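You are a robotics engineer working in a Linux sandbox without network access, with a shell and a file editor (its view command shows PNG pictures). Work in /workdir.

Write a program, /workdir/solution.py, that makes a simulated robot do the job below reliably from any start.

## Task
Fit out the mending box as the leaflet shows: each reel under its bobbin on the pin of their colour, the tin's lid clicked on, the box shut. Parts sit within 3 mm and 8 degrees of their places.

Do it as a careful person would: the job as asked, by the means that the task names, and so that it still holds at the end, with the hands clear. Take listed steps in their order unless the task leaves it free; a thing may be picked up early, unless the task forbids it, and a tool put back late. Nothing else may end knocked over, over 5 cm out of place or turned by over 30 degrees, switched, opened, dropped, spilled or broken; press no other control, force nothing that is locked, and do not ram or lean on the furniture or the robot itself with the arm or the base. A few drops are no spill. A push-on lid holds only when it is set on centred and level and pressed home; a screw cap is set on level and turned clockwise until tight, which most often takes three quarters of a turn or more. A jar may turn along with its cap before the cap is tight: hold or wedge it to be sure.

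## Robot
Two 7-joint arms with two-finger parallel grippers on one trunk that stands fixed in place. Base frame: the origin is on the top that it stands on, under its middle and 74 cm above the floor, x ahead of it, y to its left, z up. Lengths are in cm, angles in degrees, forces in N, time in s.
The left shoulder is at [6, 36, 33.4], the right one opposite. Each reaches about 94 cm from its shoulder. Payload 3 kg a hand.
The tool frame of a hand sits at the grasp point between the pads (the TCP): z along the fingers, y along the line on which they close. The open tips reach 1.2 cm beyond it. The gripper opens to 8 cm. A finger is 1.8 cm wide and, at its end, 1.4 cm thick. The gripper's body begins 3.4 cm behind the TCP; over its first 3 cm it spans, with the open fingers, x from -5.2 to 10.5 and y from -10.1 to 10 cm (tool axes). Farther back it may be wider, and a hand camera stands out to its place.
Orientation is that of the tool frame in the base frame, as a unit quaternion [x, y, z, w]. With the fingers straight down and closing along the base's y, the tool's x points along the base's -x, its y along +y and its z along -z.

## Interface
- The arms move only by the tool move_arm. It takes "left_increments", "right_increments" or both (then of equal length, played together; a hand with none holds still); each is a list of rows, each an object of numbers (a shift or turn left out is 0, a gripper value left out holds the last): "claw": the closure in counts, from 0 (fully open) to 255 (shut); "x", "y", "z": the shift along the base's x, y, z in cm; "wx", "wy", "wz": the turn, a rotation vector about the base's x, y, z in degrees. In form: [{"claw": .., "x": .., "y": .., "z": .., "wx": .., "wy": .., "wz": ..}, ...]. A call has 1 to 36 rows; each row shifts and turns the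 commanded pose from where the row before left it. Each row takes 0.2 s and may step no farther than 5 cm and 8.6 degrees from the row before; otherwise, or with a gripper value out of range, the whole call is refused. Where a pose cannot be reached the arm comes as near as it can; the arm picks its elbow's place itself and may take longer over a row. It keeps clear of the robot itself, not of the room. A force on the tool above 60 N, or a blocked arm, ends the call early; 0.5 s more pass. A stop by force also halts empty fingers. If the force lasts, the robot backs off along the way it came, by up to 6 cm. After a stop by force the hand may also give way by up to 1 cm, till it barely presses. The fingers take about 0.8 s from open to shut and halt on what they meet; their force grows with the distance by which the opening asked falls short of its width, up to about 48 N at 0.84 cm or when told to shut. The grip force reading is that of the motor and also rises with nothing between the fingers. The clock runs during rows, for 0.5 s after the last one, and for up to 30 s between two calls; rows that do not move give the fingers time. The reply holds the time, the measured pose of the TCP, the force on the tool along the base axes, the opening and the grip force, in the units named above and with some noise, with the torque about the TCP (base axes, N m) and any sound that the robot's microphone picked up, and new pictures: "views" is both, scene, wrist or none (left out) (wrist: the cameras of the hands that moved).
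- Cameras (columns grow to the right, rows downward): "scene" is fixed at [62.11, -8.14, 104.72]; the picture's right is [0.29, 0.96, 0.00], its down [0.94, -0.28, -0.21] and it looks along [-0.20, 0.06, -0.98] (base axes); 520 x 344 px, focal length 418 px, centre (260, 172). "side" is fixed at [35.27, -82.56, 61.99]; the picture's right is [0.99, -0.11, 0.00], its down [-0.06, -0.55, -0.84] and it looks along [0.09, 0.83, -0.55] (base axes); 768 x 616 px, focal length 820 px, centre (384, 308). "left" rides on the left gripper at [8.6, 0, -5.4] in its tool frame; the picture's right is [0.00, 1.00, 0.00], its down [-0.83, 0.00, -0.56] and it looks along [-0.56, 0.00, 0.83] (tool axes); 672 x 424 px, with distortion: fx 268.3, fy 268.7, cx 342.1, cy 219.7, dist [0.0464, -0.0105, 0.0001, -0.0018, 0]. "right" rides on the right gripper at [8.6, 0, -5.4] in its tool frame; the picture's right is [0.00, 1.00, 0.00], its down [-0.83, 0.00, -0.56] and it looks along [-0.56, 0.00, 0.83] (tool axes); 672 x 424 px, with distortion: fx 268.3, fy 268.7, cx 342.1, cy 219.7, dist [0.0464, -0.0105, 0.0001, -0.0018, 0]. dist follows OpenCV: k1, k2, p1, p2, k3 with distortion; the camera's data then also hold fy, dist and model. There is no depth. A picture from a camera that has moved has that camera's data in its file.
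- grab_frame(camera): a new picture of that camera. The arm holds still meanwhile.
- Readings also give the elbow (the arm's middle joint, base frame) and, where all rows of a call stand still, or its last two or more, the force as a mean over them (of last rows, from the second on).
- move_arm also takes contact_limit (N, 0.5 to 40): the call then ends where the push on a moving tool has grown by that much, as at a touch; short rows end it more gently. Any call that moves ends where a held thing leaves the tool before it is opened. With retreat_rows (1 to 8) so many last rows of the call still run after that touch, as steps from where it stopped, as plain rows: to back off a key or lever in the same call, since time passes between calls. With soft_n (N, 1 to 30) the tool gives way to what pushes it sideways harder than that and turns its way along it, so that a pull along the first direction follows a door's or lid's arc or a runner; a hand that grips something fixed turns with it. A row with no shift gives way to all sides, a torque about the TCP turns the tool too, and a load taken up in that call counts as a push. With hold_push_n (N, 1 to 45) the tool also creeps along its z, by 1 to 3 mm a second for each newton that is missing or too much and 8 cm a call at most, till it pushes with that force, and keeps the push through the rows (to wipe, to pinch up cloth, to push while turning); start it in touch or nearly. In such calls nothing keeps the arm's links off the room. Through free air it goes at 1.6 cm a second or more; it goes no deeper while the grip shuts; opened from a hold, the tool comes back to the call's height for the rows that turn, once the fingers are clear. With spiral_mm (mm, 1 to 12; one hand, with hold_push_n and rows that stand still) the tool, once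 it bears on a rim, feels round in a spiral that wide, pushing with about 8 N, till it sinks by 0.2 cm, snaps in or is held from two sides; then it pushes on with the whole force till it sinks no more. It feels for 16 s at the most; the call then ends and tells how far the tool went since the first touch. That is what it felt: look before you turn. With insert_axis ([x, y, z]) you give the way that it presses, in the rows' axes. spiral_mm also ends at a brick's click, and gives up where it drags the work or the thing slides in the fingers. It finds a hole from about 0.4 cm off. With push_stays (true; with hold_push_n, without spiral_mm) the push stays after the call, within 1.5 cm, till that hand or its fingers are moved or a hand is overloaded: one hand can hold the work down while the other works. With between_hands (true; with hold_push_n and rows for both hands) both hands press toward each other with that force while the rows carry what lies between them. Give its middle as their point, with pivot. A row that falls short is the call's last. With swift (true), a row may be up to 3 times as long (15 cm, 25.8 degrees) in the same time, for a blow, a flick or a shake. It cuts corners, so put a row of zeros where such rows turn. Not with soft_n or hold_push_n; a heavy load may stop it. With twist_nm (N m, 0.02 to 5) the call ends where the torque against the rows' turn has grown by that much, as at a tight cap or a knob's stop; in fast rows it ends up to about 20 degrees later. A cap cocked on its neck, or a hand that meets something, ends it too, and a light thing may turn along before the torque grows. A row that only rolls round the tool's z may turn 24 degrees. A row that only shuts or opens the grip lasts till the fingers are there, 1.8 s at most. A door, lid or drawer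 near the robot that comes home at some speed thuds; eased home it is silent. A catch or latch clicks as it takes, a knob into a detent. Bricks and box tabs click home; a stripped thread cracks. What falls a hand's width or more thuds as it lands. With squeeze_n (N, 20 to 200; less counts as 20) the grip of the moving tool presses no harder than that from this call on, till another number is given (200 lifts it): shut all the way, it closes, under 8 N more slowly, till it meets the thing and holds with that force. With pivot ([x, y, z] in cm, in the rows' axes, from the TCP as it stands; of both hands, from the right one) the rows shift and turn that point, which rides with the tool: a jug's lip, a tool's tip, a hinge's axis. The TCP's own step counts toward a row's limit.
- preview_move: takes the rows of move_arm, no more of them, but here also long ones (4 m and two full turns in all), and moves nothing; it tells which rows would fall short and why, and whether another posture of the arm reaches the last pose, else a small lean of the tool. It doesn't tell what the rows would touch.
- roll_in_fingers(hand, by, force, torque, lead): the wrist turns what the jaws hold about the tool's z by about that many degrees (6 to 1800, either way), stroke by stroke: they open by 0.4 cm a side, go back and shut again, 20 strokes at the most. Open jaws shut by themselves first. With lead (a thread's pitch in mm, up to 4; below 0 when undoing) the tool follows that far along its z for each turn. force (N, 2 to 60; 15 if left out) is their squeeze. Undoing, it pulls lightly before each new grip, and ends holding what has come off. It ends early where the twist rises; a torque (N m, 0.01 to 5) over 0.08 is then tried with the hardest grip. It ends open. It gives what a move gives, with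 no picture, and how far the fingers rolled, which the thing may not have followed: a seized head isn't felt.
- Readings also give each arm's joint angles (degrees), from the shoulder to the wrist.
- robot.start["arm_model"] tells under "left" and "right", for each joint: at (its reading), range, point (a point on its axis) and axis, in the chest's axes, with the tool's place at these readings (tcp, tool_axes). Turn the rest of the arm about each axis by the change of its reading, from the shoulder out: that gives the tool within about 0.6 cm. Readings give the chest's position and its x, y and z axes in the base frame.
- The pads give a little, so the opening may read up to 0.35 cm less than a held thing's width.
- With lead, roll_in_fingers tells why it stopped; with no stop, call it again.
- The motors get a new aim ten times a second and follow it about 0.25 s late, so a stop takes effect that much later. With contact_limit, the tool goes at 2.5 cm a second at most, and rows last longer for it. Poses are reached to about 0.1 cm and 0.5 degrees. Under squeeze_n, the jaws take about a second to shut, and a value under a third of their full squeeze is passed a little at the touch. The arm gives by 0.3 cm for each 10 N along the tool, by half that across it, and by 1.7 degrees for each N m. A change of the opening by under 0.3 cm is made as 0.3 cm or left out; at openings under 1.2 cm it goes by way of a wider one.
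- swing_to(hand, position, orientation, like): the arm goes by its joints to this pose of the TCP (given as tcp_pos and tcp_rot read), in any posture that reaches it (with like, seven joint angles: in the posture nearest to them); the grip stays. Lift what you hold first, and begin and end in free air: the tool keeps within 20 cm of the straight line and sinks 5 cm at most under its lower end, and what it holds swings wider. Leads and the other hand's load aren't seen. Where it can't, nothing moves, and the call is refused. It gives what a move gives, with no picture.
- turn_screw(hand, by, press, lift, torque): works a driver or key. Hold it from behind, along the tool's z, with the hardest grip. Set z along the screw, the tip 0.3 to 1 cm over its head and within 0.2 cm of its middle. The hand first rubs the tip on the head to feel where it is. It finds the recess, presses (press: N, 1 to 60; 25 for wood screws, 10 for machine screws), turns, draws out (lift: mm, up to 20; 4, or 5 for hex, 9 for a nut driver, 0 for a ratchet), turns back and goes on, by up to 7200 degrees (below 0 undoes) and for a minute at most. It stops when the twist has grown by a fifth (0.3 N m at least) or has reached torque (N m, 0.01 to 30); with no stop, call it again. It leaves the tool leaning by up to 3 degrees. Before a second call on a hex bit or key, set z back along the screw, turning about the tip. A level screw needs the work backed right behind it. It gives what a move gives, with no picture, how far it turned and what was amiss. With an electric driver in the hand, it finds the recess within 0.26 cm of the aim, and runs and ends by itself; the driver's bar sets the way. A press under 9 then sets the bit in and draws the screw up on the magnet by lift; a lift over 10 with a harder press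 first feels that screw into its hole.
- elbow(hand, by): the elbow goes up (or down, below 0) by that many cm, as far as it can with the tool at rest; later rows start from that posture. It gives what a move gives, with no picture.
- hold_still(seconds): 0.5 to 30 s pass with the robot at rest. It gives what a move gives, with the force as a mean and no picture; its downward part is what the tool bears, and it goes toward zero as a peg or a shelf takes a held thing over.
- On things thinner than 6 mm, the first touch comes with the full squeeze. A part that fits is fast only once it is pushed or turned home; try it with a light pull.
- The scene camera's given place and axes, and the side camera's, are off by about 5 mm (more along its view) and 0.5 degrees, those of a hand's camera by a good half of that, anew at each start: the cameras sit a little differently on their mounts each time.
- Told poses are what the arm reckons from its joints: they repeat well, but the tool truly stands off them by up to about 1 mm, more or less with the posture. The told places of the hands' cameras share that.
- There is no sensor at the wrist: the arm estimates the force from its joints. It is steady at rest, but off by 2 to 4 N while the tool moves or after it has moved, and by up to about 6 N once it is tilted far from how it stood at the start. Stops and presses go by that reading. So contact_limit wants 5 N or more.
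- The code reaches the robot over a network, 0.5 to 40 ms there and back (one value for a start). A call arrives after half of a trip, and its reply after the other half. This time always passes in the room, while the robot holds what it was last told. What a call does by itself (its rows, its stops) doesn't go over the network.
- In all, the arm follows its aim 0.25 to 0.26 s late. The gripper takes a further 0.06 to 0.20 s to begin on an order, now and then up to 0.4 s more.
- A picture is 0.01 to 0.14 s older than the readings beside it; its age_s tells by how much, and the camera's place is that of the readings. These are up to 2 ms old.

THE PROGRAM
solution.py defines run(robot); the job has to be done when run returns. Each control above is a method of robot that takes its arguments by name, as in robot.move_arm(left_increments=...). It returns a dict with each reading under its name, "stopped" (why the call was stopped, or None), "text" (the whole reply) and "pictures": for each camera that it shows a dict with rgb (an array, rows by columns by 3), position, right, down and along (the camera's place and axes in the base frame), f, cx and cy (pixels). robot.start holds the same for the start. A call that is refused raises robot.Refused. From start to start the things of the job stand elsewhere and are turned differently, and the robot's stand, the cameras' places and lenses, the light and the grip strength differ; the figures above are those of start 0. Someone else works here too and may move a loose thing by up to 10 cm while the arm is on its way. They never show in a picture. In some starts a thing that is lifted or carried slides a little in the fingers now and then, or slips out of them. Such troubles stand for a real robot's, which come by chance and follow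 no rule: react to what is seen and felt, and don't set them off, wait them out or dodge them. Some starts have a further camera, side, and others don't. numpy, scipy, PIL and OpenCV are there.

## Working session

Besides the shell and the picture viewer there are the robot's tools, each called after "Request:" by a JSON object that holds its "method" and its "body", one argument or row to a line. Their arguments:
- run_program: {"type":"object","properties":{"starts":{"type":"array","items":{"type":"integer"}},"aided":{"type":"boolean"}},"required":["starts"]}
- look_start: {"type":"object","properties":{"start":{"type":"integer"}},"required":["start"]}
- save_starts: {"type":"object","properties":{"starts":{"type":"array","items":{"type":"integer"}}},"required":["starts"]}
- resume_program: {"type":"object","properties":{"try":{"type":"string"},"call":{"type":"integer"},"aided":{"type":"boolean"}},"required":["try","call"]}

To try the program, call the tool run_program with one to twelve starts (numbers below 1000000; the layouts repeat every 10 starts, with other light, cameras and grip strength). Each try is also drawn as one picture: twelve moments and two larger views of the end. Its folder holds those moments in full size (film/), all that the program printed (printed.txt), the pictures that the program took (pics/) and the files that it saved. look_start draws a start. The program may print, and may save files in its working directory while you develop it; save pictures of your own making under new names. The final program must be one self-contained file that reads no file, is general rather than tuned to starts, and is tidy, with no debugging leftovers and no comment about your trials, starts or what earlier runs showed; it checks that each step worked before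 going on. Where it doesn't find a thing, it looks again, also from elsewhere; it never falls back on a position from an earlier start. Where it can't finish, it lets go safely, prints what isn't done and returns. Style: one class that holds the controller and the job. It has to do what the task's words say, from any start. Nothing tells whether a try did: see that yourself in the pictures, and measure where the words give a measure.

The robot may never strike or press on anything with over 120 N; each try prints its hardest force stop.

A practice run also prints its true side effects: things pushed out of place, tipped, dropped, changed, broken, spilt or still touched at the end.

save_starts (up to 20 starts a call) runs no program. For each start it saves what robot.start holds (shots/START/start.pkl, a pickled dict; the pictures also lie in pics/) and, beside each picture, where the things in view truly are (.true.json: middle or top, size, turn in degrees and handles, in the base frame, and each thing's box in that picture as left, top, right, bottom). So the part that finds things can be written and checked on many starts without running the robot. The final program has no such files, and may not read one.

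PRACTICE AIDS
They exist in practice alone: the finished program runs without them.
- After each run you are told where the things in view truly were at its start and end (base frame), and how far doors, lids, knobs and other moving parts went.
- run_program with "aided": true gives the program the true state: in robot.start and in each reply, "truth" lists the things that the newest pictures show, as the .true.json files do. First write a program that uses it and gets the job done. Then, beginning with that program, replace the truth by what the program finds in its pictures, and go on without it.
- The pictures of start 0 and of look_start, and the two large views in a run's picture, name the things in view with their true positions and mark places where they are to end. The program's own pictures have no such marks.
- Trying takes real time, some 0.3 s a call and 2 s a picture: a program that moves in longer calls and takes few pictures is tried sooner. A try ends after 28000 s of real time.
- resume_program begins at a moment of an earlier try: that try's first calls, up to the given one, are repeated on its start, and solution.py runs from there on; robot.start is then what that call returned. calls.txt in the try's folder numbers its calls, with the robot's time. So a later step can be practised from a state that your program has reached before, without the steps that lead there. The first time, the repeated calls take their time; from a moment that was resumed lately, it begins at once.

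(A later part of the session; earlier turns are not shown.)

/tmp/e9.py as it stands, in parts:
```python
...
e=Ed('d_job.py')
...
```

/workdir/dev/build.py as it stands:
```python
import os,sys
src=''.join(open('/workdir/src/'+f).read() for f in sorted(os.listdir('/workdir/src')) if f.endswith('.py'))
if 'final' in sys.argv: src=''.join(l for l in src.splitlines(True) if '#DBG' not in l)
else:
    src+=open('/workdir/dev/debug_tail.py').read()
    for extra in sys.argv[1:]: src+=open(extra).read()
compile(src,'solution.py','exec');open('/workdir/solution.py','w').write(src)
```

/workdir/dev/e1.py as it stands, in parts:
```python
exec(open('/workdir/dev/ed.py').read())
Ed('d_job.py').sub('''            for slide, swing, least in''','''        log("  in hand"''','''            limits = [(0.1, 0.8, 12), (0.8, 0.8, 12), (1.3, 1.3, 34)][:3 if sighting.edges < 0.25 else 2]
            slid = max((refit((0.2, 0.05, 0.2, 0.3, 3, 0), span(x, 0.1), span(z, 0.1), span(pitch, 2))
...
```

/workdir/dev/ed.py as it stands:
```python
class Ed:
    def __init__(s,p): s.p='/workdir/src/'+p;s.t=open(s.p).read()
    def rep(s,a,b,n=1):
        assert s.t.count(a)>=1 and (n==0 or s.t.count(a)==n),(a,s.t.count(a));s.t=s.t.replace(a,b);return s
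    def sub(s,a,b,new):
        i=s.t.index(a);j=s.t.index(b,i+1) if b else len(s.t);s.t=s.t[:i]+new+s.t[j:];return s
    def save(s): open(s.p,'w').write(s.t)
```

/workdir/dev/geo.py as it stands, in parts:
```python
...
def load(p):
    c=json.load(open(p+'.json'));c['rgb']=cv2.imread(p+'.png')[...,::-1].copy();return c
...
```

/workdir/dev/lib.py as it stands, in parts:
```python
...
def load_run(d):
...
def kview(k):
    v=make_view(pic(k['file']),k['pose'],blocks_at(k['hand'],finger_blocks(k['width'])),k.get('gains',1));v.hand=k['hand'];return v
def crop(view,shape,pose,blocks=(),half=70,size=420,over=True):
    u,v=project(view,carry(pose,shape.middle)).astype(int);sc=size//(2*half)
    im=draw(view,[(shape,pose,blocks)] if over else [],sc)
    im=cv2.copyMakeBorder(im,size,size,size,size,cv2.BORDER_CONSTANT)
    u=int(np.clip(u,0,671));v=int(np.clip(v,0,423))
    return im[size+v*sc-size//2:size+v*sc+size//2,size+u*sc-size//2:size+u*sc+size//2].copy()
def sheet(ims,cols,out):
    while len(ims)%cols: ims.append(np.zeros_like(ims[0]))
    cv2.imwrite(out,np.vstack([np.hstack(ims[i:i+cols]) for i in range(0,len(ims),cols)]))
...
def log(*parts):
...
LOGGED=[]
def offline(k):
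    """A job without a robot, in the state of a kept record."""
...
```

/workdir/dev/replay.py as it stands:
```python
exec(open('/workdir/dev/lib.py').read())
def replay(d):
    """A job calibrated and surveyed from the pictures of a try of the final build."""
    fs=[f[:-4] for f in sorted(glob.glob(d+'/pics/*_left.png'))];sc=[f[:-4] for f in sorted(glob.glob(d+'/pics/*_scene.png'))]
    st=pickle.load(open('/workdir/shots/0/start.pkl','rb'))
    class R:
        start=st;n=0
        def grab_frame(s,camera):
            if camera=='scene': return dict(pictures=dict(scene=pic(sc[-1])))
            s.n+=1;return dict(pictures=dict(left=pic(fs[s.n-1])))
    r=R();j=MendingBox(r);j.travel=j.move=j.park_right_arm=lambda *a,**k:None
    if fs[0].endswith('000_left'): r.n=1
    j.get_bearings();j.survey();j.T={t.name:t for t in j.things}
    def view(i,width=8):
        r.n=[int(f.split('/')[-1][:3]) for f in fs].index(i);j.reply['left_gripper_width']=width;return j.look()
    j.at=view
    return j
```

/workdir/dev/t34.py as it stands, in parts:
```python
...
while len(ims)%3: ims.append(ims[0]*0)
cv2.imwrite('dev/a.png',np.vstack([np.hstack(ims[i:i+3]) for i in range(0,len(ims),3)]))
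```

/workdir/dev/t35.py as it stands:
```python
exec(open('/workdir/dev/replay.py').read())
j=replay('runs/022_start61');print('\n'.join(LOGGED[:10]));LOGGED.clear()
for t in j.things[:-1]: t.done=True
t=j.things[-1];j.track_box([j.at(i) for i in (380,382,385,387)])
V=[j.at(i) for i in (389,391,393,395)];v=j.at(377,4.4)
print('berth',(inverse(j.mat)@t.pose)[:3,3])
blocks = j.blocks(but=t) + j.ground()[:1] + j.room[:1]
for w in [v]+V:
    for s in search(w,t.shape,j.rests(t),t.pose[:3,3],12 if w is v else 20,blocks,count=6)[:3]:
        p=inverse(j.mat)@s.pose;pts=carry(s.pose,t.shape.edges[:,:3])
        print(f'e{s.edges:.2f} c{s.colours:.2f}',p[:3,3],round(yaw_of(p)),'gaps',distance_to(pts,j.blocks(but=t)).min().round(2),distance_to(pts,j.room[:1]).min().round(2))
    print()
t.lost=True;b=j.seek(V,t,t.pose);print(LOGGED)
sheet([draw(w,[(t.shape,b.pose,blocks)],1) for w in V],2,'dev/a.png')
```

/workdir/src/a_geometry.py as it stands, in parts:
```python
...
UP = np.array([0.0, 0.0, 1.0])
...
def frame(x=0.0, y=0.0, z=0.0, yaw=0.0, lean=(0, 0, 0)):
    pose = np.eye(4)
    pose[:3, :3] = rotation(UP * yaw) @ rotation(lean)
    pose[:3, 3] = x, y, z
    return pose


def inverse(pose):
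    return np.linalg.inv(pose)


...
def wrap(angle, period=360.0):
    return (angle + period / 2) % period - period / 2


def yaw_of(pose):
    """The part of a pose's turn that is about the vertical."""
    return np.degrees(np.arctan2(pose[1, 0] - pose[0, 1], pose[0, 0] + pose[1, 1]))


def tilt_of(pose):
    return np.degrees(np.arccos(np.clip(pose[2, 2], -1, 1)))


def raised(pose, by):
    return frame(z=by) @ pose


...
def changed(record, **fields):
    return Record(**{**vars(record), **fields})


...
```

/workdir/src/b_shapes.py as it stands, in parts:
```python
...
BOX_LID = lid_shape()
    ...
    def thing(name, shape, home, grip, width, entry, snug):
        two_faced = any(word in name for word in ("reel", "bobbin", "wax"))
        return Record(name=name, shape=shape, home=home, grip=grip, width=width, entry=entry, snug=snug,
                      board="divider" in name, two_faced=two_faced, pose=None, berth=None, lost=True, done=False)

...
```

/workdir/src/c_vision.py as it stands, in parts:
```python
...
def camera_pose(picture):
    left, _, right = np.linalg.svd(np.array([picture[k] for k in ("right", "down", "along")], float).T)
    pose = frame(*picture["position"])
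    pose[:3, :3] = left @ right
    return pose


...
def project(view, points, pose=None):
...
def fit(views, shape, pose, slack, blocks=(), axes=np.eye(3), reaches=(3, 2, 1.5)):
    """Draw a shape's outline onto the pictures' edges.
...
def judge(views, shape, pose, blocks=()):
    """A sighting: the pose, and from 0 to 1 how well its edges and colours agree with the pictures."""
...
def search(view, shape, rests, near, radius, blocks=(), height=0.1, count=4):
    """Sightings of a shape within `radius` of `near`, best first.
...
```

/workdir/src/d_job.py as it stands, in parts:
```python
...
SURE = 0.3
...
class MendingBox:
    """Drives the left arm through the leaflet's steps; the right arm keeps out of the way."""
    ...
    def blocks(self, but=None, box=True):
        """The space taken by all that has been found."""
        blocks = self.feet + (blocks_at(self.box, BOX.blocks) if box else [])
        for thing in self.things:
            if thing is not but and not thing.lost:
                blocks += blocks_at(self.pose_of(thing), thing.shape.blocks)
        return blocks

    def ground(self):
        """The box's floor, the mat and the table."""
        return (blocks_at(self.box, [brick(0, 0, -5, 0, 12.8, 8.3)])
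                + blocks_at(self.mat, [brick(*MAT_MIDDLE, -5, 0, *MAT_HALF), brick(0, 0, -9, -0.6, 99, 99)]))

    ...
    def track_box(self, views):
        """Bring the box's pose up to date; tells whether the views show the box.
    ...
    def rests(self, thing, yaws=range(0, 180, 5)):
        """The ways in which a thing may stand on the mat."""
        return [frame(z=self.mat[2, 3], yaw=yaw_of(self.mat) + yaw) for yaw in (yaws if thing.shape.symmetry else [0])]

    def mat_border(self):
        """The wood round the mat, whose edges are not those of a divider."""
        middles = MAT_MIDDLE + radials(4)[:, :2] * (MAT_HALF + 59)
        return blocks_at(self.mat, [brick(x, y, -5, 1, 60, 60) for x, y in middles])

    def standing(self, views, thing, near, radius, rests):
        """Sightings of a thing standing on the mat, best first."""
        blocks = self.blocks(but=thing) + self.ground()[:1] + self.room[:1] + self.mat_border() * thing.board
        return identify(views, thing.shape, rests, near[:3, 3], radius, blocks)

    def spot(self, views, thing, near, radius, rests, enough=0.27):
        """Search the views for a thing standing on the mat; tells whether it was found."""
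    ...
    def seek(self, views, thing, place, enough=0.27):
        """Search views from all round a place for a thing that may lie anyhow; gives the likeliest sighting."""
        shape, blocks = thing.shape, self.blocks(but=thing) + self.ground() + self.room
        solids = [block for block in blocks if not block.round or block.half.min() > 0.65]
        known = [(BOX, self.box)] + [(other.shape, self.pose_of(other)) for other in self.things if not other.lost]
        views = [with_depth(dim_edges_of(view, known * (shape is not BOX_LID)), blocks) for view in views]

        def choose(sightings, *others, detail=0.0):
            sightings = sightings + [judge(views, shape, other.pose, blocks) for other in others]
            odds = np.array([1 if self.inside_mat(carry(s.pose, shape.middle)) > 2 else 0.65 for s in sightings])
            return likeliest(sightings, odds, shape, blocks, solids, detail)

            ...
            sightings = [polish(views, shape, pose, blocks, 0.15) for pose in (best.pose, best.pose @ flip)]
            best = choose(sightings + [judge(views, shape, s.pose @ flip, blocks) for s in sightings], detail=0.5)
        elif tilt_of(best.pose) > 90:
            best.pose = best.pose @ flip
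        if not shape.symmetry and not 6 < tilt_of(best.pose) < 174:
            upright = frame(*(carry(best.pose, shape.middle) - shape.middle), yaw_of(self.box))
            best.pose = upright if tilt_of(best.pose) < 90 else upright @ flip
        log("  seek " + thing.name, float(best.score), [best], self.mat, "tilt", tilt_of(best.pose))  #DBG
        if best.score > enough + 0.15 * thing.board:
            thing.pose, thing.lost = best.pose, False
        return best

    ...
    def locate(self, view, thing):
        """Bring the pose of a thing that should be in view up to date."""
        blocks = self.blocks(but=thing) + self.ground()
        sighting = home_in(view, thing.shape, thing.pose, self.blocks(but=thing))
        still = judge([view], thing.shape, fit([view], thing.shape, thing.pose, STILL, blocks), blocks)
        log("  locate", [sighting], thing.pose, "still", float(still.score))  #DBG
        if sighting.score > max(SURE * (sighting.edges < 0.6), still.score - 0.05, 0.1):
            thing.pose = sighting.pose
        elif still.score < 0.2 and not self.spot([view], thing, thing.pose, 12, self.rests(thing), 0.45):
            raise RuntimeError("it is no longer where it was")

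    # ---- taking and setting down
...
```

```bash
cd /workdir && echo "keep=note=lambda *a:None" >> dev/replay.py && python3 dev/t35.py
```

```text
box e0.52 c1.00 n1071 [36.88  4.29  0.99] yaw 40
box e0.62 c1.00 n1157 [36.44  4.12  0.86] yaw 40
box e0.64 c0.98 n957 [36.69  4.17  0.89] yaw 40
box e0.67 c1.00 n1067 [36.43  4.14  0.91] yaw 40
box e0.59 c0.96 n932 [36.41  4.45  0.93] yaw 40
box e0.66 c1.00 n1010 [36.65  4.48  0.91] yaw 40
calibration 5 [0.26 0.44 0.54] 0.06 0.18
mount [-0.079, 0.099, 0.166, 0.184, -0.121, 0.133] wobble [0.007, 0.028, 0.031, 0.026, 0.06, 0.018] [36.57  4.3   1.09] 39.93 [56, 56, 56, 56, 56]
  spot box's lid e0.73 c1.00 n628 [-26.97  -4.96   0.07] yaw 90 [0.23, 0.2]
  spot long divider e0.56 c1.00 n614 [ -0.01 -12.99   0.02] yaw -0 [0.34, 0.3]
berth [-26.97  -4.96   0.07]
e0.80 c1.00 [-22.14  -0.27   0.02] 91 gaps 0.98 -0.57
e0.80 c1.00 [-22.14  -0.27   0.02] 91 gaps 0.98 -0.57
e0.80 c1.00 [-22.14  -0.27   0.02] 91 gaps 0.98 -0.57

e0.78 c1.00 [-22.15  -0.31   0.03] 91 gaps 0.99 -0.53
e0.78 c1.00 [-22.16  -0.31   0.03] 91 gaps 1.0 -0.53
e0.78 c1.00 [-22.16  -0.31   0.03] 91 gaps 1.0 -0.53

e0.85 c1.00 [-22.17  -0.26   0.04] 91 gaps 1.0 -0.57
e0.85 c1.00 [-22.17  -0.26   0.04] 91 gaps 1.0 -0.57
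e0.85 c1.00 [-22.17  -0.26   0.04] 91 gaps 1.0 -0.57

e0.79 c1.00 [-22.18  -0.25   0.03] 91 gaps 1.02 -0.58
e0.79 c1.00 [-22.18  -0.25   0.03] 91 gaps 1.02 -0.58
e0.79 c1.00 [-22.18  -0.25   0.03] 91 gaps 1.02 -0.58

e0.77 c1.00 [-22.19  -0.3    0.06] 91 gaps 1.04 -0.51
e0.77 c1.00 [-22.19  -0.3    0.06] 91 gaps 1.04 -0.51
e0.77 c1.00 [-22.19  -0.3    0.06] 91 gaps 1.04 -0.51

['  track box 2689 e0.54 c0.32 n2689 [ 0.19 -0.13 -0.01] yaw -1', "  seek box's lid 0.36 e0.77 c1.00 n903 [-22.17  -0.28   0.05] yaw 91 tilt 0.03"]
```

```bash
cd /workdir && cat > dev/t36.py <<'E'
import glob,re,collections,numpy as np
S=collections.defaultdict(list)
for f in sorted(glob.glob('/workdir/runs/01[69]_*/log.txt')+glob.glob('/workdir/runs/02[01]_*/log.txt')):
    cur=None
    for l in open(f):
        m=re.search(r'== (.+?) \d',l)
        if m: cur=m[1].split()[-1] if 'lid' not in m[1] else m[1]
        m=re.search(r'\]\s+(locate|low|result|in hand)( \d+)? e(\S+) c(\S+)',l)
        if m: S[cur,m[1]].append((float(m[3]),f[14:-8][-3:]))
        if cur and ' spot ' in l: print(f[14:-8],l.strip()[:110])
for k,v in S.items():
    if k[1]!='in hand' or 'box' in k[0]: print(k,len(v),sorted(v)[:3],np.median([x for x,_ in v]))
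E
python3 dev/t36.py
```

```text
020_start701 [v88]   spot red bobbin e0.66 c1.00 [16.54  7.59 -0.  ] yaw 0.0 axis [0. 0.] []
020_start704 [v167]   spot button tin e0.71 c0.78 [25.47 -1.47 -0.  ] yaw 0.0 axis [0. 0.] []
020_start708 [v119]   spot wax cake e0.38 c0.99 [22.63 -8.89  0.02] yaw -0.0 axis [0. 0.] []
020_start708 [v128]   spot wax cake []  []
020_start708 [v146]   spot wax cake []  []
020_start708 [v164]   spot wax cake []  []
021_start710 [v34]   spot yellow reel e0.63 c1.00 [20.67  8.    0.01] yaw -0.0 axis [0. 0.] []
021_start710 [v107]   spot thimble e0.40 c1.00 [  8.72 -13.03  -0.01] yaw -0.0 axis [0. 0.] [0.25]
021_start712 [v120]   spot wax cake e0.23 c0.81 [ 25.49 -28.44  -0.  ] yaw 0.0 axis [0. 0.] []
021_start712 [v137]   spot wax cake e0.23 c1.00 [ 25.75 -27.87   0.01] yaw 0.0 axis [0. 0.] []
021_start712 [v172]   spot wax cake []  []
021_start712 [v198]   spot wax cake e0.28 c0.97 [ 32.19 -28.06   0.  ] yaw 0.0 axis [0. 0.] []
021_start712 [v215]   spot wax cake e0.25 c0.97 [ 36.8  -28.94  -0.  ] yaw 0.0 axis [0. 0.] [0.23]
021_start717 [v102]   spot thimble []  []
('divider', 'locate') 137 [(0.28, 't43'), (0.31, 't43'), (0.33, 't34')] 0.75
('divider', 'low') 130 [(0.48, 't50'), (0.56, '713'), (0.58, '705')] 0.82
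('divider', 'result') 122 [(0.54, 't48'), (0.59, 't50'), (0.66, 't38')] 0.86
('reel', 'locate') 189 [(0.17, '710'), (0.6, '704'), (0.61, '701')] 0.68
('reel', 'low') 187 [(0.31, '707'), (0.4, '704'), (0.42, 't36')] 0.63
('reel', 'result') 160 [(0.53, '713'), (0.54, '705'), (0.55, '702')] 0.64
('bobbin', 'locate') 178 [(0.03, '701'), (0.53, 't45'), (0.55, '703')] 0.71
('bobbin', 'low') 177 [(0.0, 't37'), (0.38, '711'), (0.49, 't52')] 0.71
('bobbin', 'result') 160 [(0.3, '711'), (0.34, 't50'), (0.36, '706')] 0.6
('thimble', 'locate') 53 [(0.15, '717'), (0.32, '710'), (0.33, '708')] 0.53
('thimble', 'low') 51 [(0.0, '710'), (0.26, '716'), (0.3, '716')] 0.45
('thimble', 'result') 37 [(0.53, '715'), (0.57, 't52'), (0.58, 't34')] 0.61
('cake', 'locate') 53 [(0.1, '712'), (0.15, '712'), (0.16, '712')] 0.74
('cake', 'low') 39 [(0.15, '710'), (0.35, 't52'), (0.68, 't42')] 0.74
('cake', 'result') 34 [(0.68, '700'), (0.7, 't33'), (0.7, 't37')] 0.73
('pincushion', 'locate') 48 [(0.58, '713'), (0.6, '713'), (0.61, '713')] 0.705
('pincushion', 'low') 45 [(0.36, '711'), (0.38, '711'), (0.46, '705')] 0.6
('pincushion', 'result') 34 [(0.46, 't42'), (0.49, '702'), (0.5, 't36')] 0.615
('tin', 'locate') 41 [(0.02, '704'), (0.55, '709'), (0.56, 't48')] 0.63
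('tin', 'low') 40 [(0.37, '709'), (0.5, 't40'), (0.58, '709')] 0.66
('tin', 'result') 34 [(0.4, 't55'), (0.44, 't48'), (0.45, 't32')] 0.58
('measure', 'locate') 41 [(0.74, '709'), (0.76, '709'), (0.79, '709')] 0.83
('measure', 'low') 36 [(0.44, 't37'), (0.79, '704'), (0.79, 't51')] 0.85
('measure', 'result') 33 [(0.79, '715'), (0.8, '704'), (0.81, 't53')] 0.84
("tin's lid", 'locate') 47 [(0.53, '701'), (0.54, '701'), (0.55, '701')] 0.78
("tin's lid", 'low') 43 [(0.34, '704'), (0.46, '707'), (0.49, '701')] 0.82
("tin's lid", 'result') 31 [(0.69, 't32'), (0.69, 't37'), (0.69, 't48')] 0.74
("box's lid", 'locate') 33 [(0.61, '703'), (0.64, 't51'), (0.67, '713')] 0.72
("box's lid", 'low') 33 [(0.48, 't39'), (0.49, 't44'), (0.5, 't51')] 0.59
("box's lid", 'in hand') 123 [(0.14, '700'), (0.24, '706'), (0.4, 't51')] 0.6
("box's lid", 'result') 30 [(0.22, '706'), (0.31, 't33'), (0.5, 't42')] 0.66
```

```bash
cd /workdir && cat > dev/e.py <<'E'
exec(open('/workdir/dev/ed.py').read())
e=Ed('d_job.py')
e.rep('''    def standing(self, views''','''    def fixtures(self):
        """The leaflet and the robot's feet, without the margin that the hand gives them."""
        return [changed(block, half=block.half - 2.5) for block in self.room]

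    def standing(self, views''')
e.rep("self.ground()[:1] + self.room[:1] + self.mat_border()","self.ground()[:1] + self.fixtures() + self.mat_border()")
e.rep("self.blocks(but=thing) + self.ground() + self.room\n","self.blocks(but=thing) + self.ground() + self.fixtures()\n")
e.rep("enough + 0.15 * thing.board:","enough + 0.15 * bool(shape.symmetry):")
e.rep('''        if sighting.score > max(SURE * (sighting.edges < 0.6), still.score - 0.05, 0.1):
            thing.pose = sighting.pose
        elif still.score < 0.2 and not self.spot([view], thing, thing.pose, 12, self.rests(thing), 0.45):
            raise RuntimeError("it is no longer where it was")
''','''        best, doubt = max(sighting.score, still.score), 0.2 * (thing.shape is BOX_LID)
        if best < 0.5 and self.spot([view], thing, thing.pose, 12, self.rests(thing), max(0.45, best + 0.15)):
            return
        if sighting.score > max((SURE + doubt) * (sighting.edges < 0.6), still.score - 0.05, 0.1):
            thing.pose = sighting.pose
        elif still.score < 0.2 + doubt:
            raise RuntimeError("it is no longer where it was")
''')
e.save()
E
python3 dev/e.py; cat > dev/t35.py <<'E'
exec(open('/workdir/dev/replay.py').read())
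j=replay('runs/022_start61');LOGGED.clear()
for t in j.things[:-1]: t.done=True
t=j.things[-1];j.track_box([j.at(i) for i in (380,382,385,387)])
V=[j.at(i) for i in (389,391,393,395)];v=j.at(377,4.4);p=t.pose
j.locate(v,t)
t.lost=True;b=j.seek(V,t,p);print('\n'.join(LOGGED))
E
python3 dev/t35.py
cat > dev/t37.py <<'E'
exec(open('/workdir/dev/lib.py').read())
# locate with the believed pose shifted, as if the thing had been moved
import re,multiprocessing as mp
cv2.setNumThreads(1)
def one(d):
    K=load_run(d);rng=np.random.default_rng(int(d[-2:]));out=[];cur=None
    for l in open(d+'/log.txt'):
        m=re.search(r'== (.+?) \d',l)
        if m: cur=m[1]
        m=re.match(r'\[v(\d+)\]\s+locate',l)
        if not m: continue
        k=K[int(m[1])];j=offline(k);t=j.T[cur];v=kview(k);true=t.pose
        for r in (rng.uniform(.7,3),rng.uniform(3,10)):
            a=rng.uniform(0,6.3);dy=rng.uniform(-25,25)*rng.integers(2);t.pose=frame(r*np.cos(a),r*np.sin(a))@true@frame(yaw=dy)
            try:
                j.locate(v,t);off=inverse(true)@t.pose;err=np.linalg.norm(off[:3,3])+abs(wrap(yaw_of(off),180))*bool(t.shape.symmetry)/5
                out.append('ok' if err<.45 else f'{d[-2:]} {cur} r{r:.1f} dy{dy:.0f} WRONG {off[:3,3]} {yaw_of(off):.0f} {LOGGED[-2:]}')
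            except RuntimeError: out.append(f'{d[-2:]} {cur} r{r:.1f} dy{dy:.0f} lost {LOGGED[-1:]}')
    return out
R=sum(mp.Pool(2).map(one,sorted(glob.glob('runs/019_start4[4-9]')),1),[])
print(R.count('ok'),len(R));print('\n'.join(r[:260] for r in R if r!='ok'))
E
timeout 500 python3 dev/t37.py
```

```text
  track box 2689 e0.54 c0.32 n2689 [ 0.19 -0.13 -0.01] yaw -1
  locate e0.16 c0.80 n160 [-0.2  -1.58  0.01] yaw -0 still 0.00
  spot box's lid e0.80 c1.00 n157 [-22.14  -0.27   0.02] yaw 91 []
  seek box's lid 0.77 e0.77 c1.00 n928 [-22.17  -0.28   0.05] yaw 91 tilt 0.03
223 232
45 yellow reel r5.6 dy0 WRONG [ 5.91  0.16 -0.01] -0 ['  spot yellow reel e0.65 c1.00 n156 [17.68  6.4  -0.01] yaw 0 []', '  locate e0.60 c1.00 n79 [ 0.3  -0.08 -0.01] yaw -0 still 0.08']
45 box's lid r4.4 dy16 lost ["  spot box's lid e0.24 c0.89 n163 [-25.63  -5.     0.05] yaw 90 []"]
48 blue reel r5.6 dy16 lost ['  spot blue reel []  []']
48 blue reel r3.9 dy4 lost ['  spot blue reel []  []']
48 blue reel r1.2 dy8 lost ['  spot blue reel []  []']
48 blue reel r7.9 dy15 lost ['  spot blue reel []  []']
48 blue reel r1.2 dy-20 lost ['  spot blue reel []  []']
48 blue reel r6.4 dy6 lost ['  spot blue reel []  []']
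49 box's lid r4.5 dy-0 lost ["  spot box's lid []  []"]
```

```bash
cd /workdir && cat > dev/verify.py <<'E'
exec(open('/workdir/dev/replay.py').read())
import multiprocessing as mp
cv2.setNumThreads(1)
def one(d):
    MendingBox.survey=lambda s:None
    j=replay(d);ids=[int(f.split('/')[-1][:3]) for f in sorted(glob.glob(d+'/pics/*_left.png'))]
    for t in j.things[:-1]: t.done,t.lost=True,False
    H=[inverse(j.mat)@camera_pose(json.load(open(f'{d}/pics/{i:03d}_left.json')))@inverse(j.told_mount) for i in ids]
    rnd=[n for n in range(len(ids)-3) if all(np.abs(h[:3,3]-[0,0,13]).max()<1.2 for h in H[n:n+4])]
    for n in rnd[::-1]:
        V=[j.at(i) for i in ids[n:n+4]]
        if j.track_box(V): break
    out=d[-8:]
    for t,W in ((j.things[-2],V),(j.things[-1],[j.at(ids[-1],3.5)])):
        home=j.box@t.home;b=j.blocks(but=t);s=judge(W,t.shape,fit(W,t.shape,home,(.5,.5,.5,3,3,3*bool(t.shape.symmetry)),b),b);off=inverse(home)@s.pose
        out+=f' | {t.name} e{s.edges:.2f} off {off[:3,3]} tilt {tilt_of(off):.1f} yaw {yaw_of(off):.1f}'
    v=V[1];u,w=project(v,j.box[:3,3]+2*UP).astype(int);a=cv2.resize(cv2.getRectSubPix(v.image[...,::-1].astype(np.uint8),(480,340),(int(u),max(170,int(w)))),(282,200))
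    f=cv2.imread(sorted(glob.glob(d+'/film/*'))[-1]);f=cv2.resize(f,(282,200),interpolation=cv2.INTER_AREA)
    return out,cv2.putText(np.hstack([a,f]),d.split('start')[-1],(3,18),0,.6,(0,255,255),2)
R=mp.Pool(2).map(one,sorted(glob.glob(sys.argv[1])),1)
for o,_ in R: print(o)
sheet([i for _,i in R],3,'dev/a.png')
E
python3 dev/verify.py 'runs/022_*'
```

```text
_start56 | tin's lid e0.67 off [0.08 0.03 0.12] tilt 0.3 yaw -0.0 | box's lid e0.58 off [-0.08  0.05  0.06] tilt 0.3 yaw -0.1
_start57 | tin's lid e0.70 off [-0.01 -0.03  0.11] tilt 0.7 yaw 0.0 | box's lid e0.65 off [-0.03 -0.02  0.04] tilt 0.1 yaw 0.0
_start58 | tin's lid e0.66 off [0.06 0.04 0.11] tilt 0.8 yaw -0.0 | box's lid e0.67 off [0.01 0.   0.02] tilt 0.1 yaw -0.1
_start59 | tin's lid e0.65 off [0.02 0.14 0.08] tilt 0.9 yaw 0.0 | box's lid e0.69 off [-0.02  0.02  0.02] tilt 0.2 yaw 0.2
_start60 | tin's lid e0.71 off [0.   0.01 0.1 ] tilt 0.6 yaw -0.0 | box's lid e0.67 off [-0.01 -0.01  0.02] tilt 0.1 yaw -0.2
_start61 | tin's lid e0.69 off [0.08 0.   0.12] tilt 0.2 yaw 0.0 | box's lid e0.58 off [ 0.02  0.   -0.01] tilt 0.3 yaw -0.1
_start62 | tin's lid e0.64 off [ 0.07 -0.01  0.22] tilt 1.3 yaw 0.0 | box's lid e0.53 off [ 0.01 -0.03  0.06] tilt 0.1 yaw -0.1
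_start63 | tin's lid e0.68 off [ 0.02 -0.    0.14] tilt 1.0 yaw -0.0 | box's lid e0.67 off [-0.01  0.03  0.02] tilt 0.2 yaw -0.0
_start64 | tin's lid e0.70 off [0.05 0.04 0.09] tilt 0.7 yaw 0.0 | box's lid e0.67 off [-0.02  0.01 -0.01] tilt 0.1 yaw -0.1
_start65 | tin's lid e0.66 off [-0.04  0.05  0.12] tilt 0.2 yaw -0.0 | box's lid e0.66 off [-0.05 -0.03  0.01] tilt 0.2 yaw 0.1
_start66 | tin's lid e0.66 off [0.07 0.02 0.12] tilt 0.5 yaw 0.0 | box's lid e0.66 off [-0.02 -0.02  0.02] tilt 0.1 yaw 0.0
_start67 | tin's lid e0.65 off [-0.02  0.06  0.16] tilt 1.4 yaw 0.0 | box's lid e0.61 off [ 0.01 -0.05 -0.  ] tilt 0.1 yaw 0.1
```

View /workdir/dev/a.png

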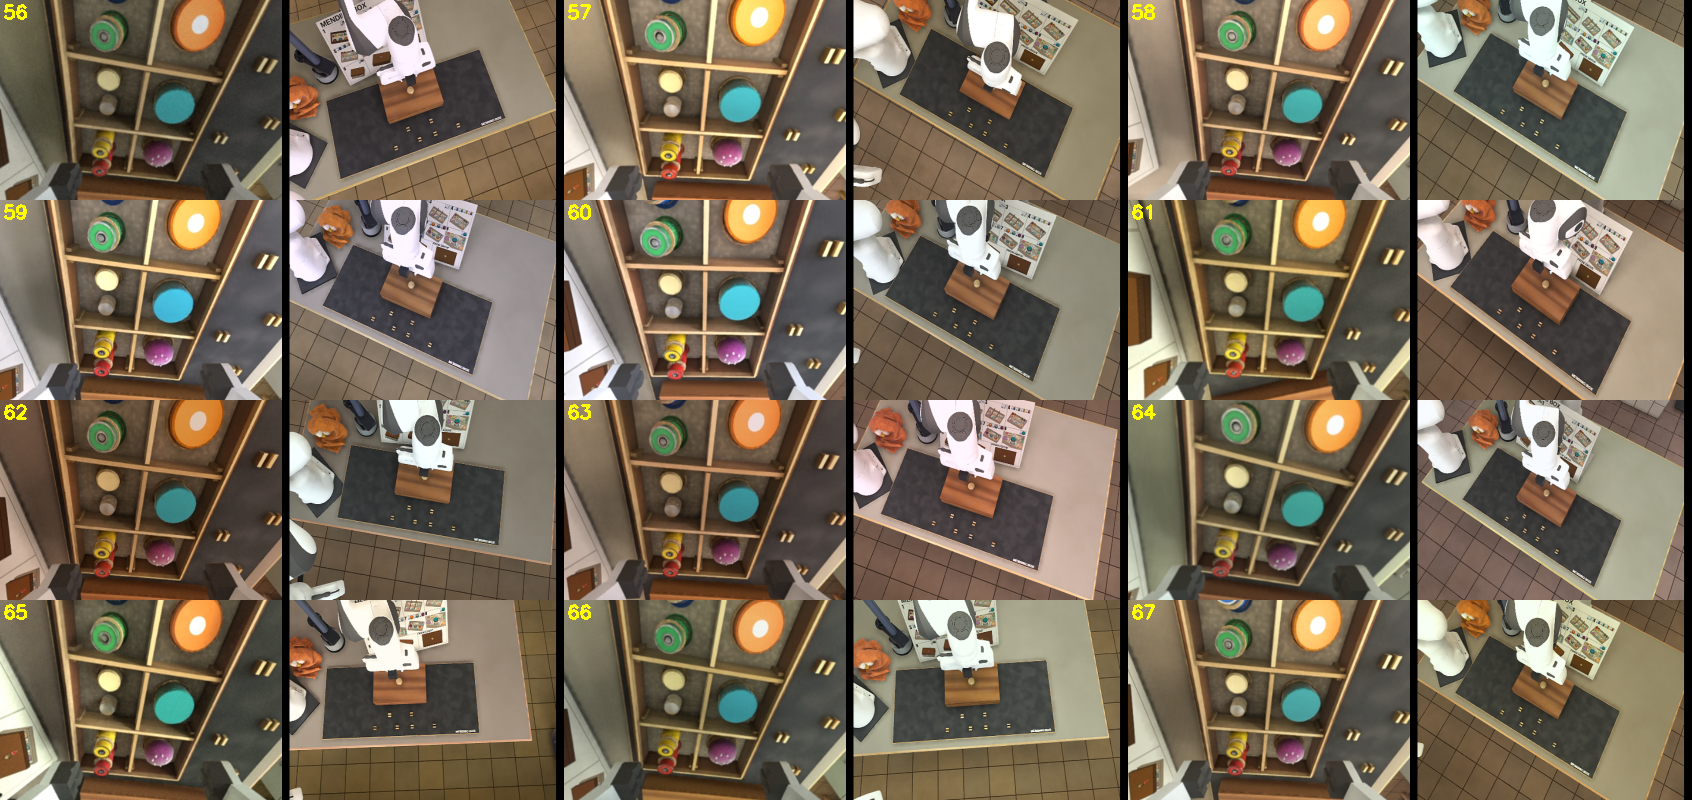

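```bash
cd /workdir && sed -e 's/for t,W in ((j.things\[-2\],V),/for t,W in ((j.things[-3],V),(j.things[-6],V),(j.things[-2],V),/' -e "s#'dev/a.png'#'dev/b.png'#" dev/verify.py > dev/verify2.py && python3 dev/verify2.py 'runs/022_start6[0247]' | cut -c1-230; grep -h -B3 -A4 "snap\|click" runs/019_start4[45]/log.txt | cut -c1-170 | head -40
python3 dev/build.py final; awk 'length>120' solution.py; grep -c "DBG" solution.py; python3 - <<'E'
import ast,collections,re
s=open('/workdir/solution.py').read();t=ast.parse(s)
names=[n.name for n in ast.walk(t) if isinstance(n,(ast.FunctionDef,ast.ClassDef))]+[x.id for n in t.body if isinstance(n,ast.Assign) for x in ast.walk(n) if isinstance(x,ast.Name) and isinstance(x.ctx,ast.Store)]
print('unused',[n for n in names if len(re.findall(r'\b'+n+r'\b',s))<2])
E
```

```text
_start60 | tape measure e0.81 off [ 0.1   0.01 -0.04] tilt 0.3 yaw -0.0 | wax cake e0.72 off [-0.05  0.01 -0.02] tilt 0.3 yaw -0.0 | tin's lid e0.71 off [0.   0.01 0.1 ] tilt 0.6 yaw -0.0 | box's lid e0.67 off [-0.01 -0.01  0.02] 
_start62 | tape measure e0.78 off [ 0.03 -0.05 -0.03] tilt 0.6 yaw 0.0 | wax cake e0.67 off [-0.03 -0.08 -0.01] tilt 1.2 yaw 0.0 | tin's lid e0.64 off [ 0.07 -0.01  0.22] tilt 1.3 yaw 0.0 | box's lid e0.53 off [ 0.01 -0.03  0.06] 
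_start64 | tape measure e0.82 off [ 0.01 -0.01 -0.06] tilt 1.0 yaw 0.0 | wax cake e0.73 off [-0.03 -0.05 -0.04] tilt 0.8 yaw 0.0 | tin's lid e0.70 off [0.05 0.04 0.09] tilt 0.7 yaw 0.0 | box's lid e0.67 off [-0.02  0.01 -0.01] til
_start67 | tape measure e0.77 off [-0.09  0.03  0.07] tilt 0.1 yaw 0.0 | wax cake e0.67 off [-0.07 -0.05  0.08] tilt 0.6 yaw 0.0 | tin's lid e0.65 off [-0.02  0.06  0.16] tilt 1.4 yaw 0.0 | box's lid e0.61 off [ 0.01 -0.05 -0.  ] 
[v133]   inserted [0.03 0.06 0.21] [1.2, 0.7, 0.6] 4.38
[v134]   in hand e0.61 c0.94 [ 0.    0.   -1.46] yaw 100.0 axis [ 0.2 -0. ]
[v134]     settle [-0.   -0.03  0.04] [-0.41 -0.24 -0.08]
[v134]   NOTE 532.10 {'heard': 'snap', 'stopped in row 10 (left hand)': 'the force on the tool changed by as much'} [1.3, 0.7, 1.8]
[v134]   press [ 0.08  0.07 -0.13] [1.3, 0.7, 1.8]
[v135]   track box 383 e0.54 c0.00 [0.02 0.03 0.  ] yaw 0.0 axis [0. 0.]
[v135]   result 89 e0.78 c0.92 [-0.    0.05  0.1 ] yaw -0.0 axis [-0.2 -0.1]
[v139]   track box 2634 e0.56 c0.10 [ 0.   -0.01  0.01] yaw -0.0 axis [0. 0.]
--
[v134]     settle [-0.02 -0.01 -0.01] [ 0.08  0.24 -0.  ]
[v134]   NOTE 521.30 {'stopped in row 10 (left hand)': 'the force on the tool changed by as much'} [0.8, -0.5, 2.3]
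[v134]   press [0.08 0.07 0.02] [0.8, -0.5, 2.3]
[v134]   NOTE 523.70 {'heard': 'snap', 'stopped in row 9 (left hand)': 'the force on the tool changed by as much'} [0.6, -2.1, 5.5]
[v134]   press [ 0.11  0.14 -0.1 ] [0.6, -2.1, 5.5]
[v135]   track box 449 e0.55 c0.00 [-0.   -0.02  0.01] yaw 0.0 axis [0. 0.]
[v135]   result 89 e0.74 c0.91 [-0.    0.02  0.03] yaw 0.0 axis [-0.1 -0.3]
[v139]   track box 2724 e0.55 c0.00 [-0.    0.01 -0.  ] yaw -0.1 axis [0. 0.]
0
unused ['__init__']
```

```bash
cd /workdir && for s in 62 60; do tail -48 runs/022_start$s/calls.txt | head -24 | awk '{printf "%s:%s:%s  ",$1,$2,substr($4,1,4)}'; echo; echo; done; cat > dev/t38.py <<'E'
exec(open('/workdir/dev/replay.py').read())
MendingBox.survey=lambda s:None
ims=[]
for s in (62,60,67):
    d=f'runs/022_start{s}';j=replay(d);ids=[int(f.split('/')[-1][:3]) for f in sorted(glob.glob(d+'/pics/*_left.png'))]
    for t in j.things[:-1]: t.done,t.lost=True,False
    H=[inverse(j.mat)@camera_pose(json.load(open(f'{d}/pics/{i:03d}_left.json')))@inverse(j.told_mount) for i in ids]
    n=[n for n in range(len(ids)-3) if all(np.abs(h[:3,3]-[0,0,13]).max()<1.2 for h in H[n:n+4])][-1]
    V=[j.at(i) for i in ids[n:n+4]];j.track_box(V);t=j.things[-2];home=j.box@t.home;b=j.blocks(but=t)
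    V.append(j.at(ids[n-1],0))
    print(s,[(i,round(float(h[2,3]),2)) for i,h in zip(ids[n-7:n],H[n-7:n])])
    for z in (0,.05,.1,.15,.2,.25,.3):
        p=fit(V,t.shape,raised(home,z),(.5,.5,0,0,0,0),b);print('   ',z,round(float(judge(V,t.shape,p,b).edges),3),end='')
    print()
    ims+=[crop(v,t.shape,home,b,56,336,False) for v in V]
sheet(ims,5,'dev/a.png')
E
python3 dev/t38.py
```

```text
309:494.3:move  310:494.3:grab  311:496.7:move  312:496.7:grab  313:498.0:move  314:502.2:move  315:502.3:grab  316:504.5:move  317:504.5:grab  318:507.0:move  319:507.0:grab  320:508.4:move  321:509.7:move  322:510.7:move  323:513.2:move  324:515.0:move  325:517.4:move  326:518.5:move  327:518.6:grab  328:522.9:move  329:522.9:grab  330:526.1:move  331:526.2:grab  332:529.4:move  

312:481.5:move  313:481.5:grab  314:484.3:prev  315:486.9:move  316:486.9:grab  317:490.4:move  318:490.4:grab  319:492.4:move  320:492.5:grab  321:493.8:move  322:498.0:move  323:498.0:grab  324:500.4:move  325:500.4:grab  326:503.1:move  327:503.1:grab  328:504.6:move  329:506.0:move  330:506.0:grab  331:510.5:move  332:510.5:grab  333:513.8:move  334:513.8:grab  335:517.0:move  

62 [(344, 7.43), (346, 1.37), (348, 1.37), (351, 7.55), (353, 4.56), (355, 3.71), (364, 7.38)]
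    0 0.429    0.05 0.452    0.1 0.53    0.15 0.589    0.2 0.628    0.25 0.632    0.3 0.591
60 [(352, 7.48), (354, 1.27), (356, 1.27), (360, 7.57), (362, 4.57), (364, 3.49), (367, 7.43)]
    0 0.605    0.05 0.663    0.1 0.702    0.15 0.696    0.2 0.624    0.25 0.542    0.3 0.463
67 [(351, 7.33), (353, 1.4), (355, 1.38), (358, 7.51), (360, 4.65), (363, 3.68), (372, 7.33)]
    0 0.484    0.05 0.539    0.1 0.586    0.15 0.623    0.2 0.618    0.25 0.579    0.3 0.512
```

View /workdir/dev/a.png

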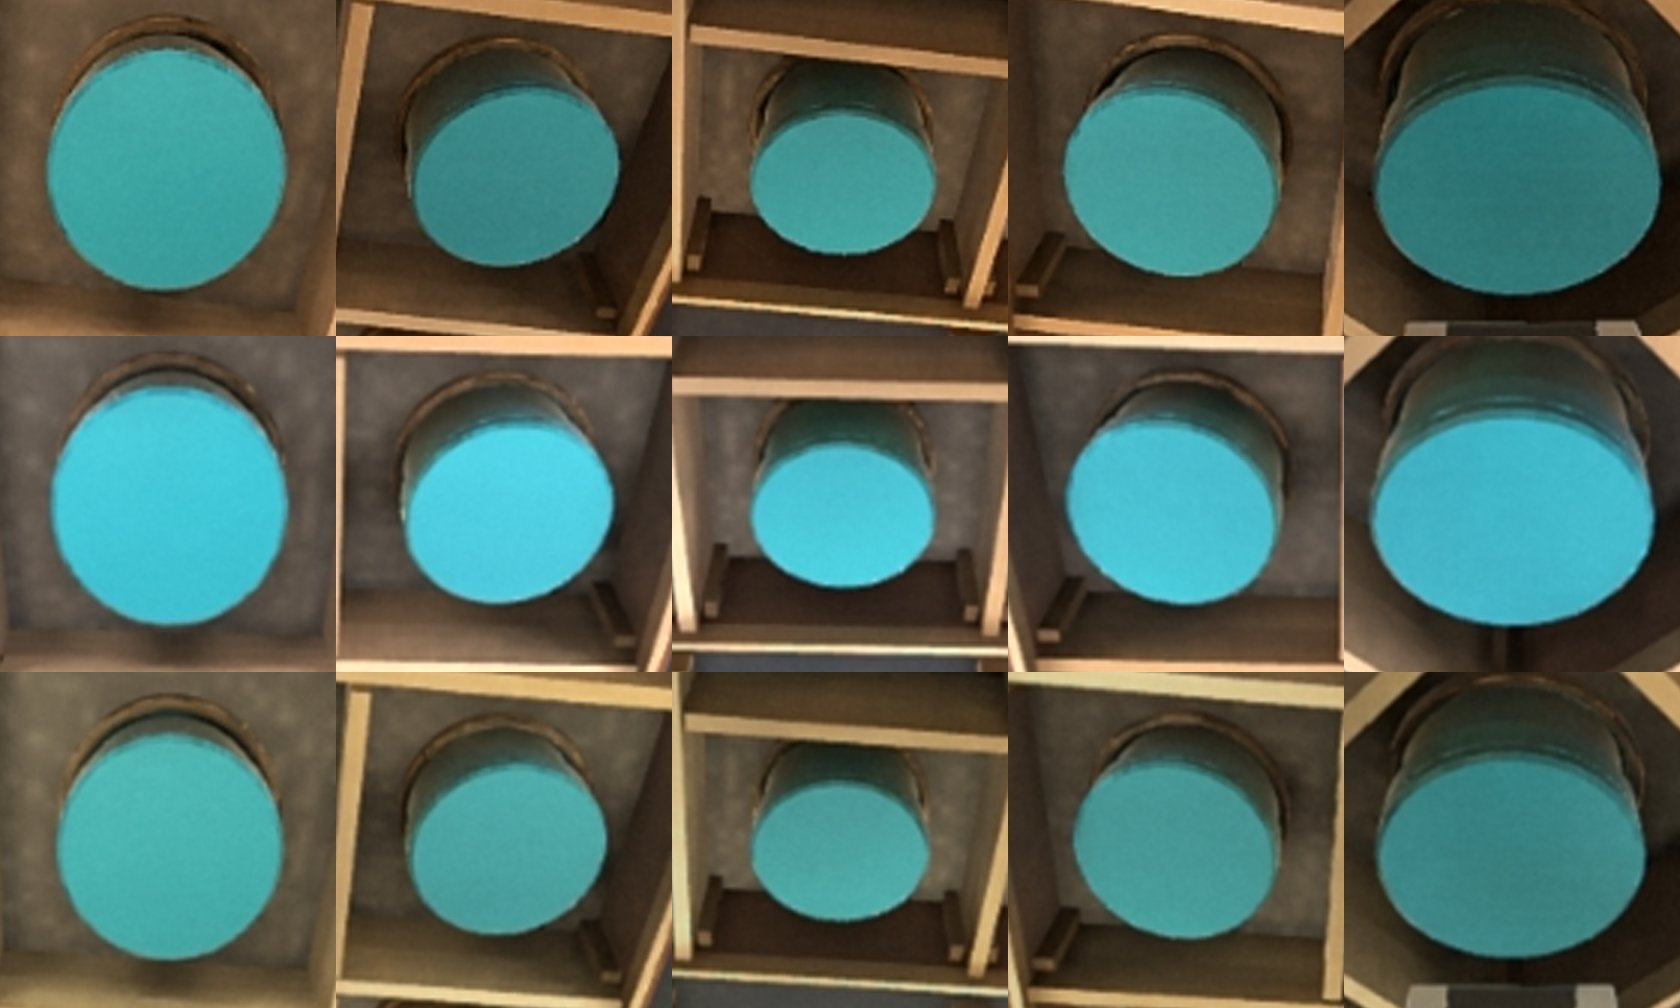

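```bash
cd /workdir && cat > dev/t39.py <<'E'
import glob,re
R=[]
for f in sorted(glob.glob('/workdir/runs/01[2-9]_*/log.txt')+glob.glob('/workdir/runs/02[01]_*/log.txt')):
    s=open(f).read()
    if "== tin's lid" not in s: continue
    p=s[s.rindex("== tin's lid"):].split("== box")[0];o=[]
    for l in p.splitlines():
        if 'snap' in l: o.append('SNAP')
        m=re.search(r'(inserted|press) \[\s*\S+\s+\S+\s+(\S+?)\s*\]',l)
        if m: o.append(m[1][0]+m[2])
    m=re.search(r"there\? tin's lid \d+ e\S+ c\S+ \[\s*\S+\s+\S+\s+(\S+?)\s*\]",p);t=re.search(r"there\? tape measure \d+ e\S+ c\S+ \[\s*\S+\s+\S+\s+(\S+?)\s*\]",p)
    if m and t: R.append((round(float(m[1])-float(t[1]),2),f.split('start')[1][:-8],' '.join(o)))
for r in sorted(R): print(*r)
E
python3 dev/t39.py | paste - - | column -t -s$'\t' 2>/dev/null || python3 dev/t39.py
```

```text
0.09 24 i0.16 p-0.01 SNAP p-0.11
0.09 42 i0.18 SNAP p-0.08
0.1 4 i0.16 SNAP p-0.03
0.1 7 i0.13 p0.09 SNAP p-0.03
0.11 31 i0.29 p-0.11 SNAP p-0.21
0.11 34 i0.17 p0.02 SNAP p-0.11
0.12 22 i0.12 SNAP p-0.09
0.12 29 i0.16 p0.02 SNAP p-0.11
0.12 55 i0.19 p0.06 SNAP p-0.06
0.13 3 i0.17 p0.05 SNAP p-0.07
0.13 32 i0.1 SNAP p-0.1
0.13 33 i0.15 SNAP p-0.07
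0.13 35 i0.16 SNAP p-0.12
0.13 36 SNAP i0.11
0.13 37 i0.18 SNAP p-0.11
0.13 40 SNAP i0.06
0.13 41 i0.22 SNAP p-0.07
0.13 45 i0.12 p0.02 SNAP p-0.1
0.13 48 i0.15 p0.07 SNAP p-0.05
0.13 49 SNAP i0.04
0.13 5 i0.22 SNAP p-0.06
0.13 50 i0.2 p0.03 SNAP p-0.12
0.13 52 i0.14 SNAP p-0.08
0.13 53 SNAP i0.08
0.13 54 i0.17 SNAP p-0.1
0.13 6 i0.13 p-0.05 SNAP p-0.17
0.13 700 i0.24 p-0.07 SNAP p-0.18
0.13 703 i0.18 p0.04 SNAP p-0.09
0.13 704 i0.14 i0.21 SNAP p-0.02
0.13 713 i0.16 SNAP p-0.1
0.13 715 i0.18 p0.01 SNAP p-0.1
0.14 0 i0.49 i0.44 SNAP p0.08
0.14 20 i0.16 p0.04 SNAP p-0.09
0.14 25 i0.15 p0.05 SNAP p-0.06
0.14 30 i0.18 SNAP p-0.1
0.14 44 i0.21 SNAP p-0.13
0.14 46 i0.19 SNAP p-0.04
0.14 47 SNAP i0.06
0.15 23 i0.25 SNAP p-0.13
0.15 51 i0.16 p-0.03 SNAP p-0.14
0.15 706 SNAP i0.04
0.16 39 i0.17 SNAP p-0.09
0.16 702 i0.06 SNAP p-0.08
0.16 705 i0.14 SNAP p-0.05
0.16 711 i0.22 p-0.03 SNAP p-0.13
0.24 21 i0.11 SNAP p0.05
```

```bash
cd /workdir && cp solution.py old/final_candidate3.py && cat > solution.py <<'E'
def run(robot):
    def show(tag, r):
        print(tag, r["left_tcp_pos"], r["left_ft_force"], r.get("heard"), r["stopped"])
        return r["left_tcp_pos"][2]
    top = show("start", robot.move_arm(left_increments=[{"z": 0.0}]))
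    robot.grab_frame(camera="left")
    for force in (8, 22, 36, 8):
        robot.move_arm(left_increments=[{"z": -0.6}] * 4)
        z = show(force, robot.move_arm(left_increments=[{"z": -0.2}] * 14, contact_limit=force))
        show("  up", robot.move_arm(left_increments=[{"z": (top - z) / 4}] * 4))
        robot.grab_frame(camera="left")
E
```

```text
(no output)
```

Request:
{"method": "resume_program", "body": {
  "try": "022_start62",
  "call": 326
}}

```text
start 62: the program ran to its end; ended at 538 s after 18 calls; force stops 0; side effects: none; picture: runs/023_start62/film.png
truly, at the start (base frame, cm): long divider middle [47.0, -6.0, 2.3], turned 38.0 degrees; short divider middle [44.7, -14.8, 2.3], turned 38.0 degrees; short divider middle [59.2, -3.4, 2.3], turned 38.0 degrees; red cotton reel middle [57.9, 27.5, 2.6], turned 38.0 degrees; red wound bobbin middle [57.1, 19.3, 1.4], turned 38.0 degrees; yellow cotton reel middle [48.9, 20.4, 2.6], turned 38.0 degrees; yellow wound bobbin middle [66.1, 26.4, 1.4], turned 38.0 degrees; green cotton reel middle [62.3, 31.1, 2.6], turned 38.0 degrees; green wound bobbin middle [52.7, 15.7, 1.4], turned 38.0 degrees; blue cotton reel middle [53.4, 24.0, 2.6], turned 38.0 degrees; blue wound bobbin middle [61.6, 22.8, 1.4], turned 38.0 degrees; pincushion middle [69.6, 20.2, 2.5], turned 38.0 degrees; round tape measure middle [57.8, 10.9, 1.7], turned 38.0 degrees; thread wax cake middle [74.2, 14.3, 1.7], turned 38.0 degrees; button tin middle [63.7, 15.5, 1.9], turned 38.0 degrees; thimble middle [64.4, 6.6, 1.9], turned 38.0 degrees
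truly, at the end (base frame, cm): long divider middle [39.0, 4.1, 2.8], turned 38.0 degrees; short divider middle [42.1, 6.6, 2.8], turned 128.0 degrees; short divider middle [35.9, 1.7, 2.8], turned 128.0 degrees; red cotton reel middle [28.9, 1.0, 3.1], turned -33.0 degrees; red wound bobbin middle [28.8, 1.0, 5.5], turned -35.0 degrees; yellow cotton reel middle [31.7, 3.2, 3.1], turned 94.0 degrees; yellow wound bobbin middle [31.7, 3.3, 5.5], turned -40.0 degrees; green cotton reel middle [41.6, 11.0, 3.1], turned 130.0 degrees; green wound bobbin middle [41.6, 11.0, 5.5], turned -31.0 degrees; blue cotton reel middle [44.4, 13.2, 3.1], turned 93.0 degrees; blue wound bobbin middle [44.3, 13.2, 5.5], turned -33.0 degrees; pincushion middle [35.0, -4.0, 3.0], turned 89.0 degrees; round tape measure middle [47.8, 6.1, 2.2], turned -82.0 degrees; thread wax cake middle [38.0, 8.1, 2.2], turned -41.0 degrees; button tin middle [41.3, 1.1, 2.4], turned -91.0 degrees; thimble middle [35.3, 6.0, 2.4], turned -14.0 degrees
start [41.48, 1.0, 8.1] [-0.3, 0.9, -0.6] None None
8 [41.6, 0.95, 5.37] [1.1, 1.3, 2.6] None stopped in row 5 (left hand): the force on the tool changed by as much as was asked; the commanded pose now lies on the row's line, as far along as the tool got
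  up [41.57, 0.98, 8.08] [1.2, 1.8, -1.6] None None
22 [41.59, 0.97, 5.36] [1.3, 2.2, 5.4] None stopped in row 7 (left hand): the force on the tool changed by as much as was asked; the commanded pose now lies on the row's line, as far along as the tool got
  up [41.5, 1.03, 8.09] [0.2, -0.6, -1.8] None None
36 [41.61, 0.93, 5.38] [1.1, -0.3, 3.5] None stopped in row 10 (left hand): the force on the tool changed by as much as was asked; the commanded pose now lies on the row's line, as far along as the tool got
  up [41.53, 1.03, 7.96] [0.8, -0.3, -0.8] None None
8 [41.57, 0.93, 5.38] [0.7, 2.1, 2.4] None stopped in row 4 (left hand): the force on the tool changed by as much as was asked; the commanded pose now lies on the row's line, as far along as the tool got
  up [41.52, 1.05, 8.06] [0.2, 1.9, -0.5] None None
```

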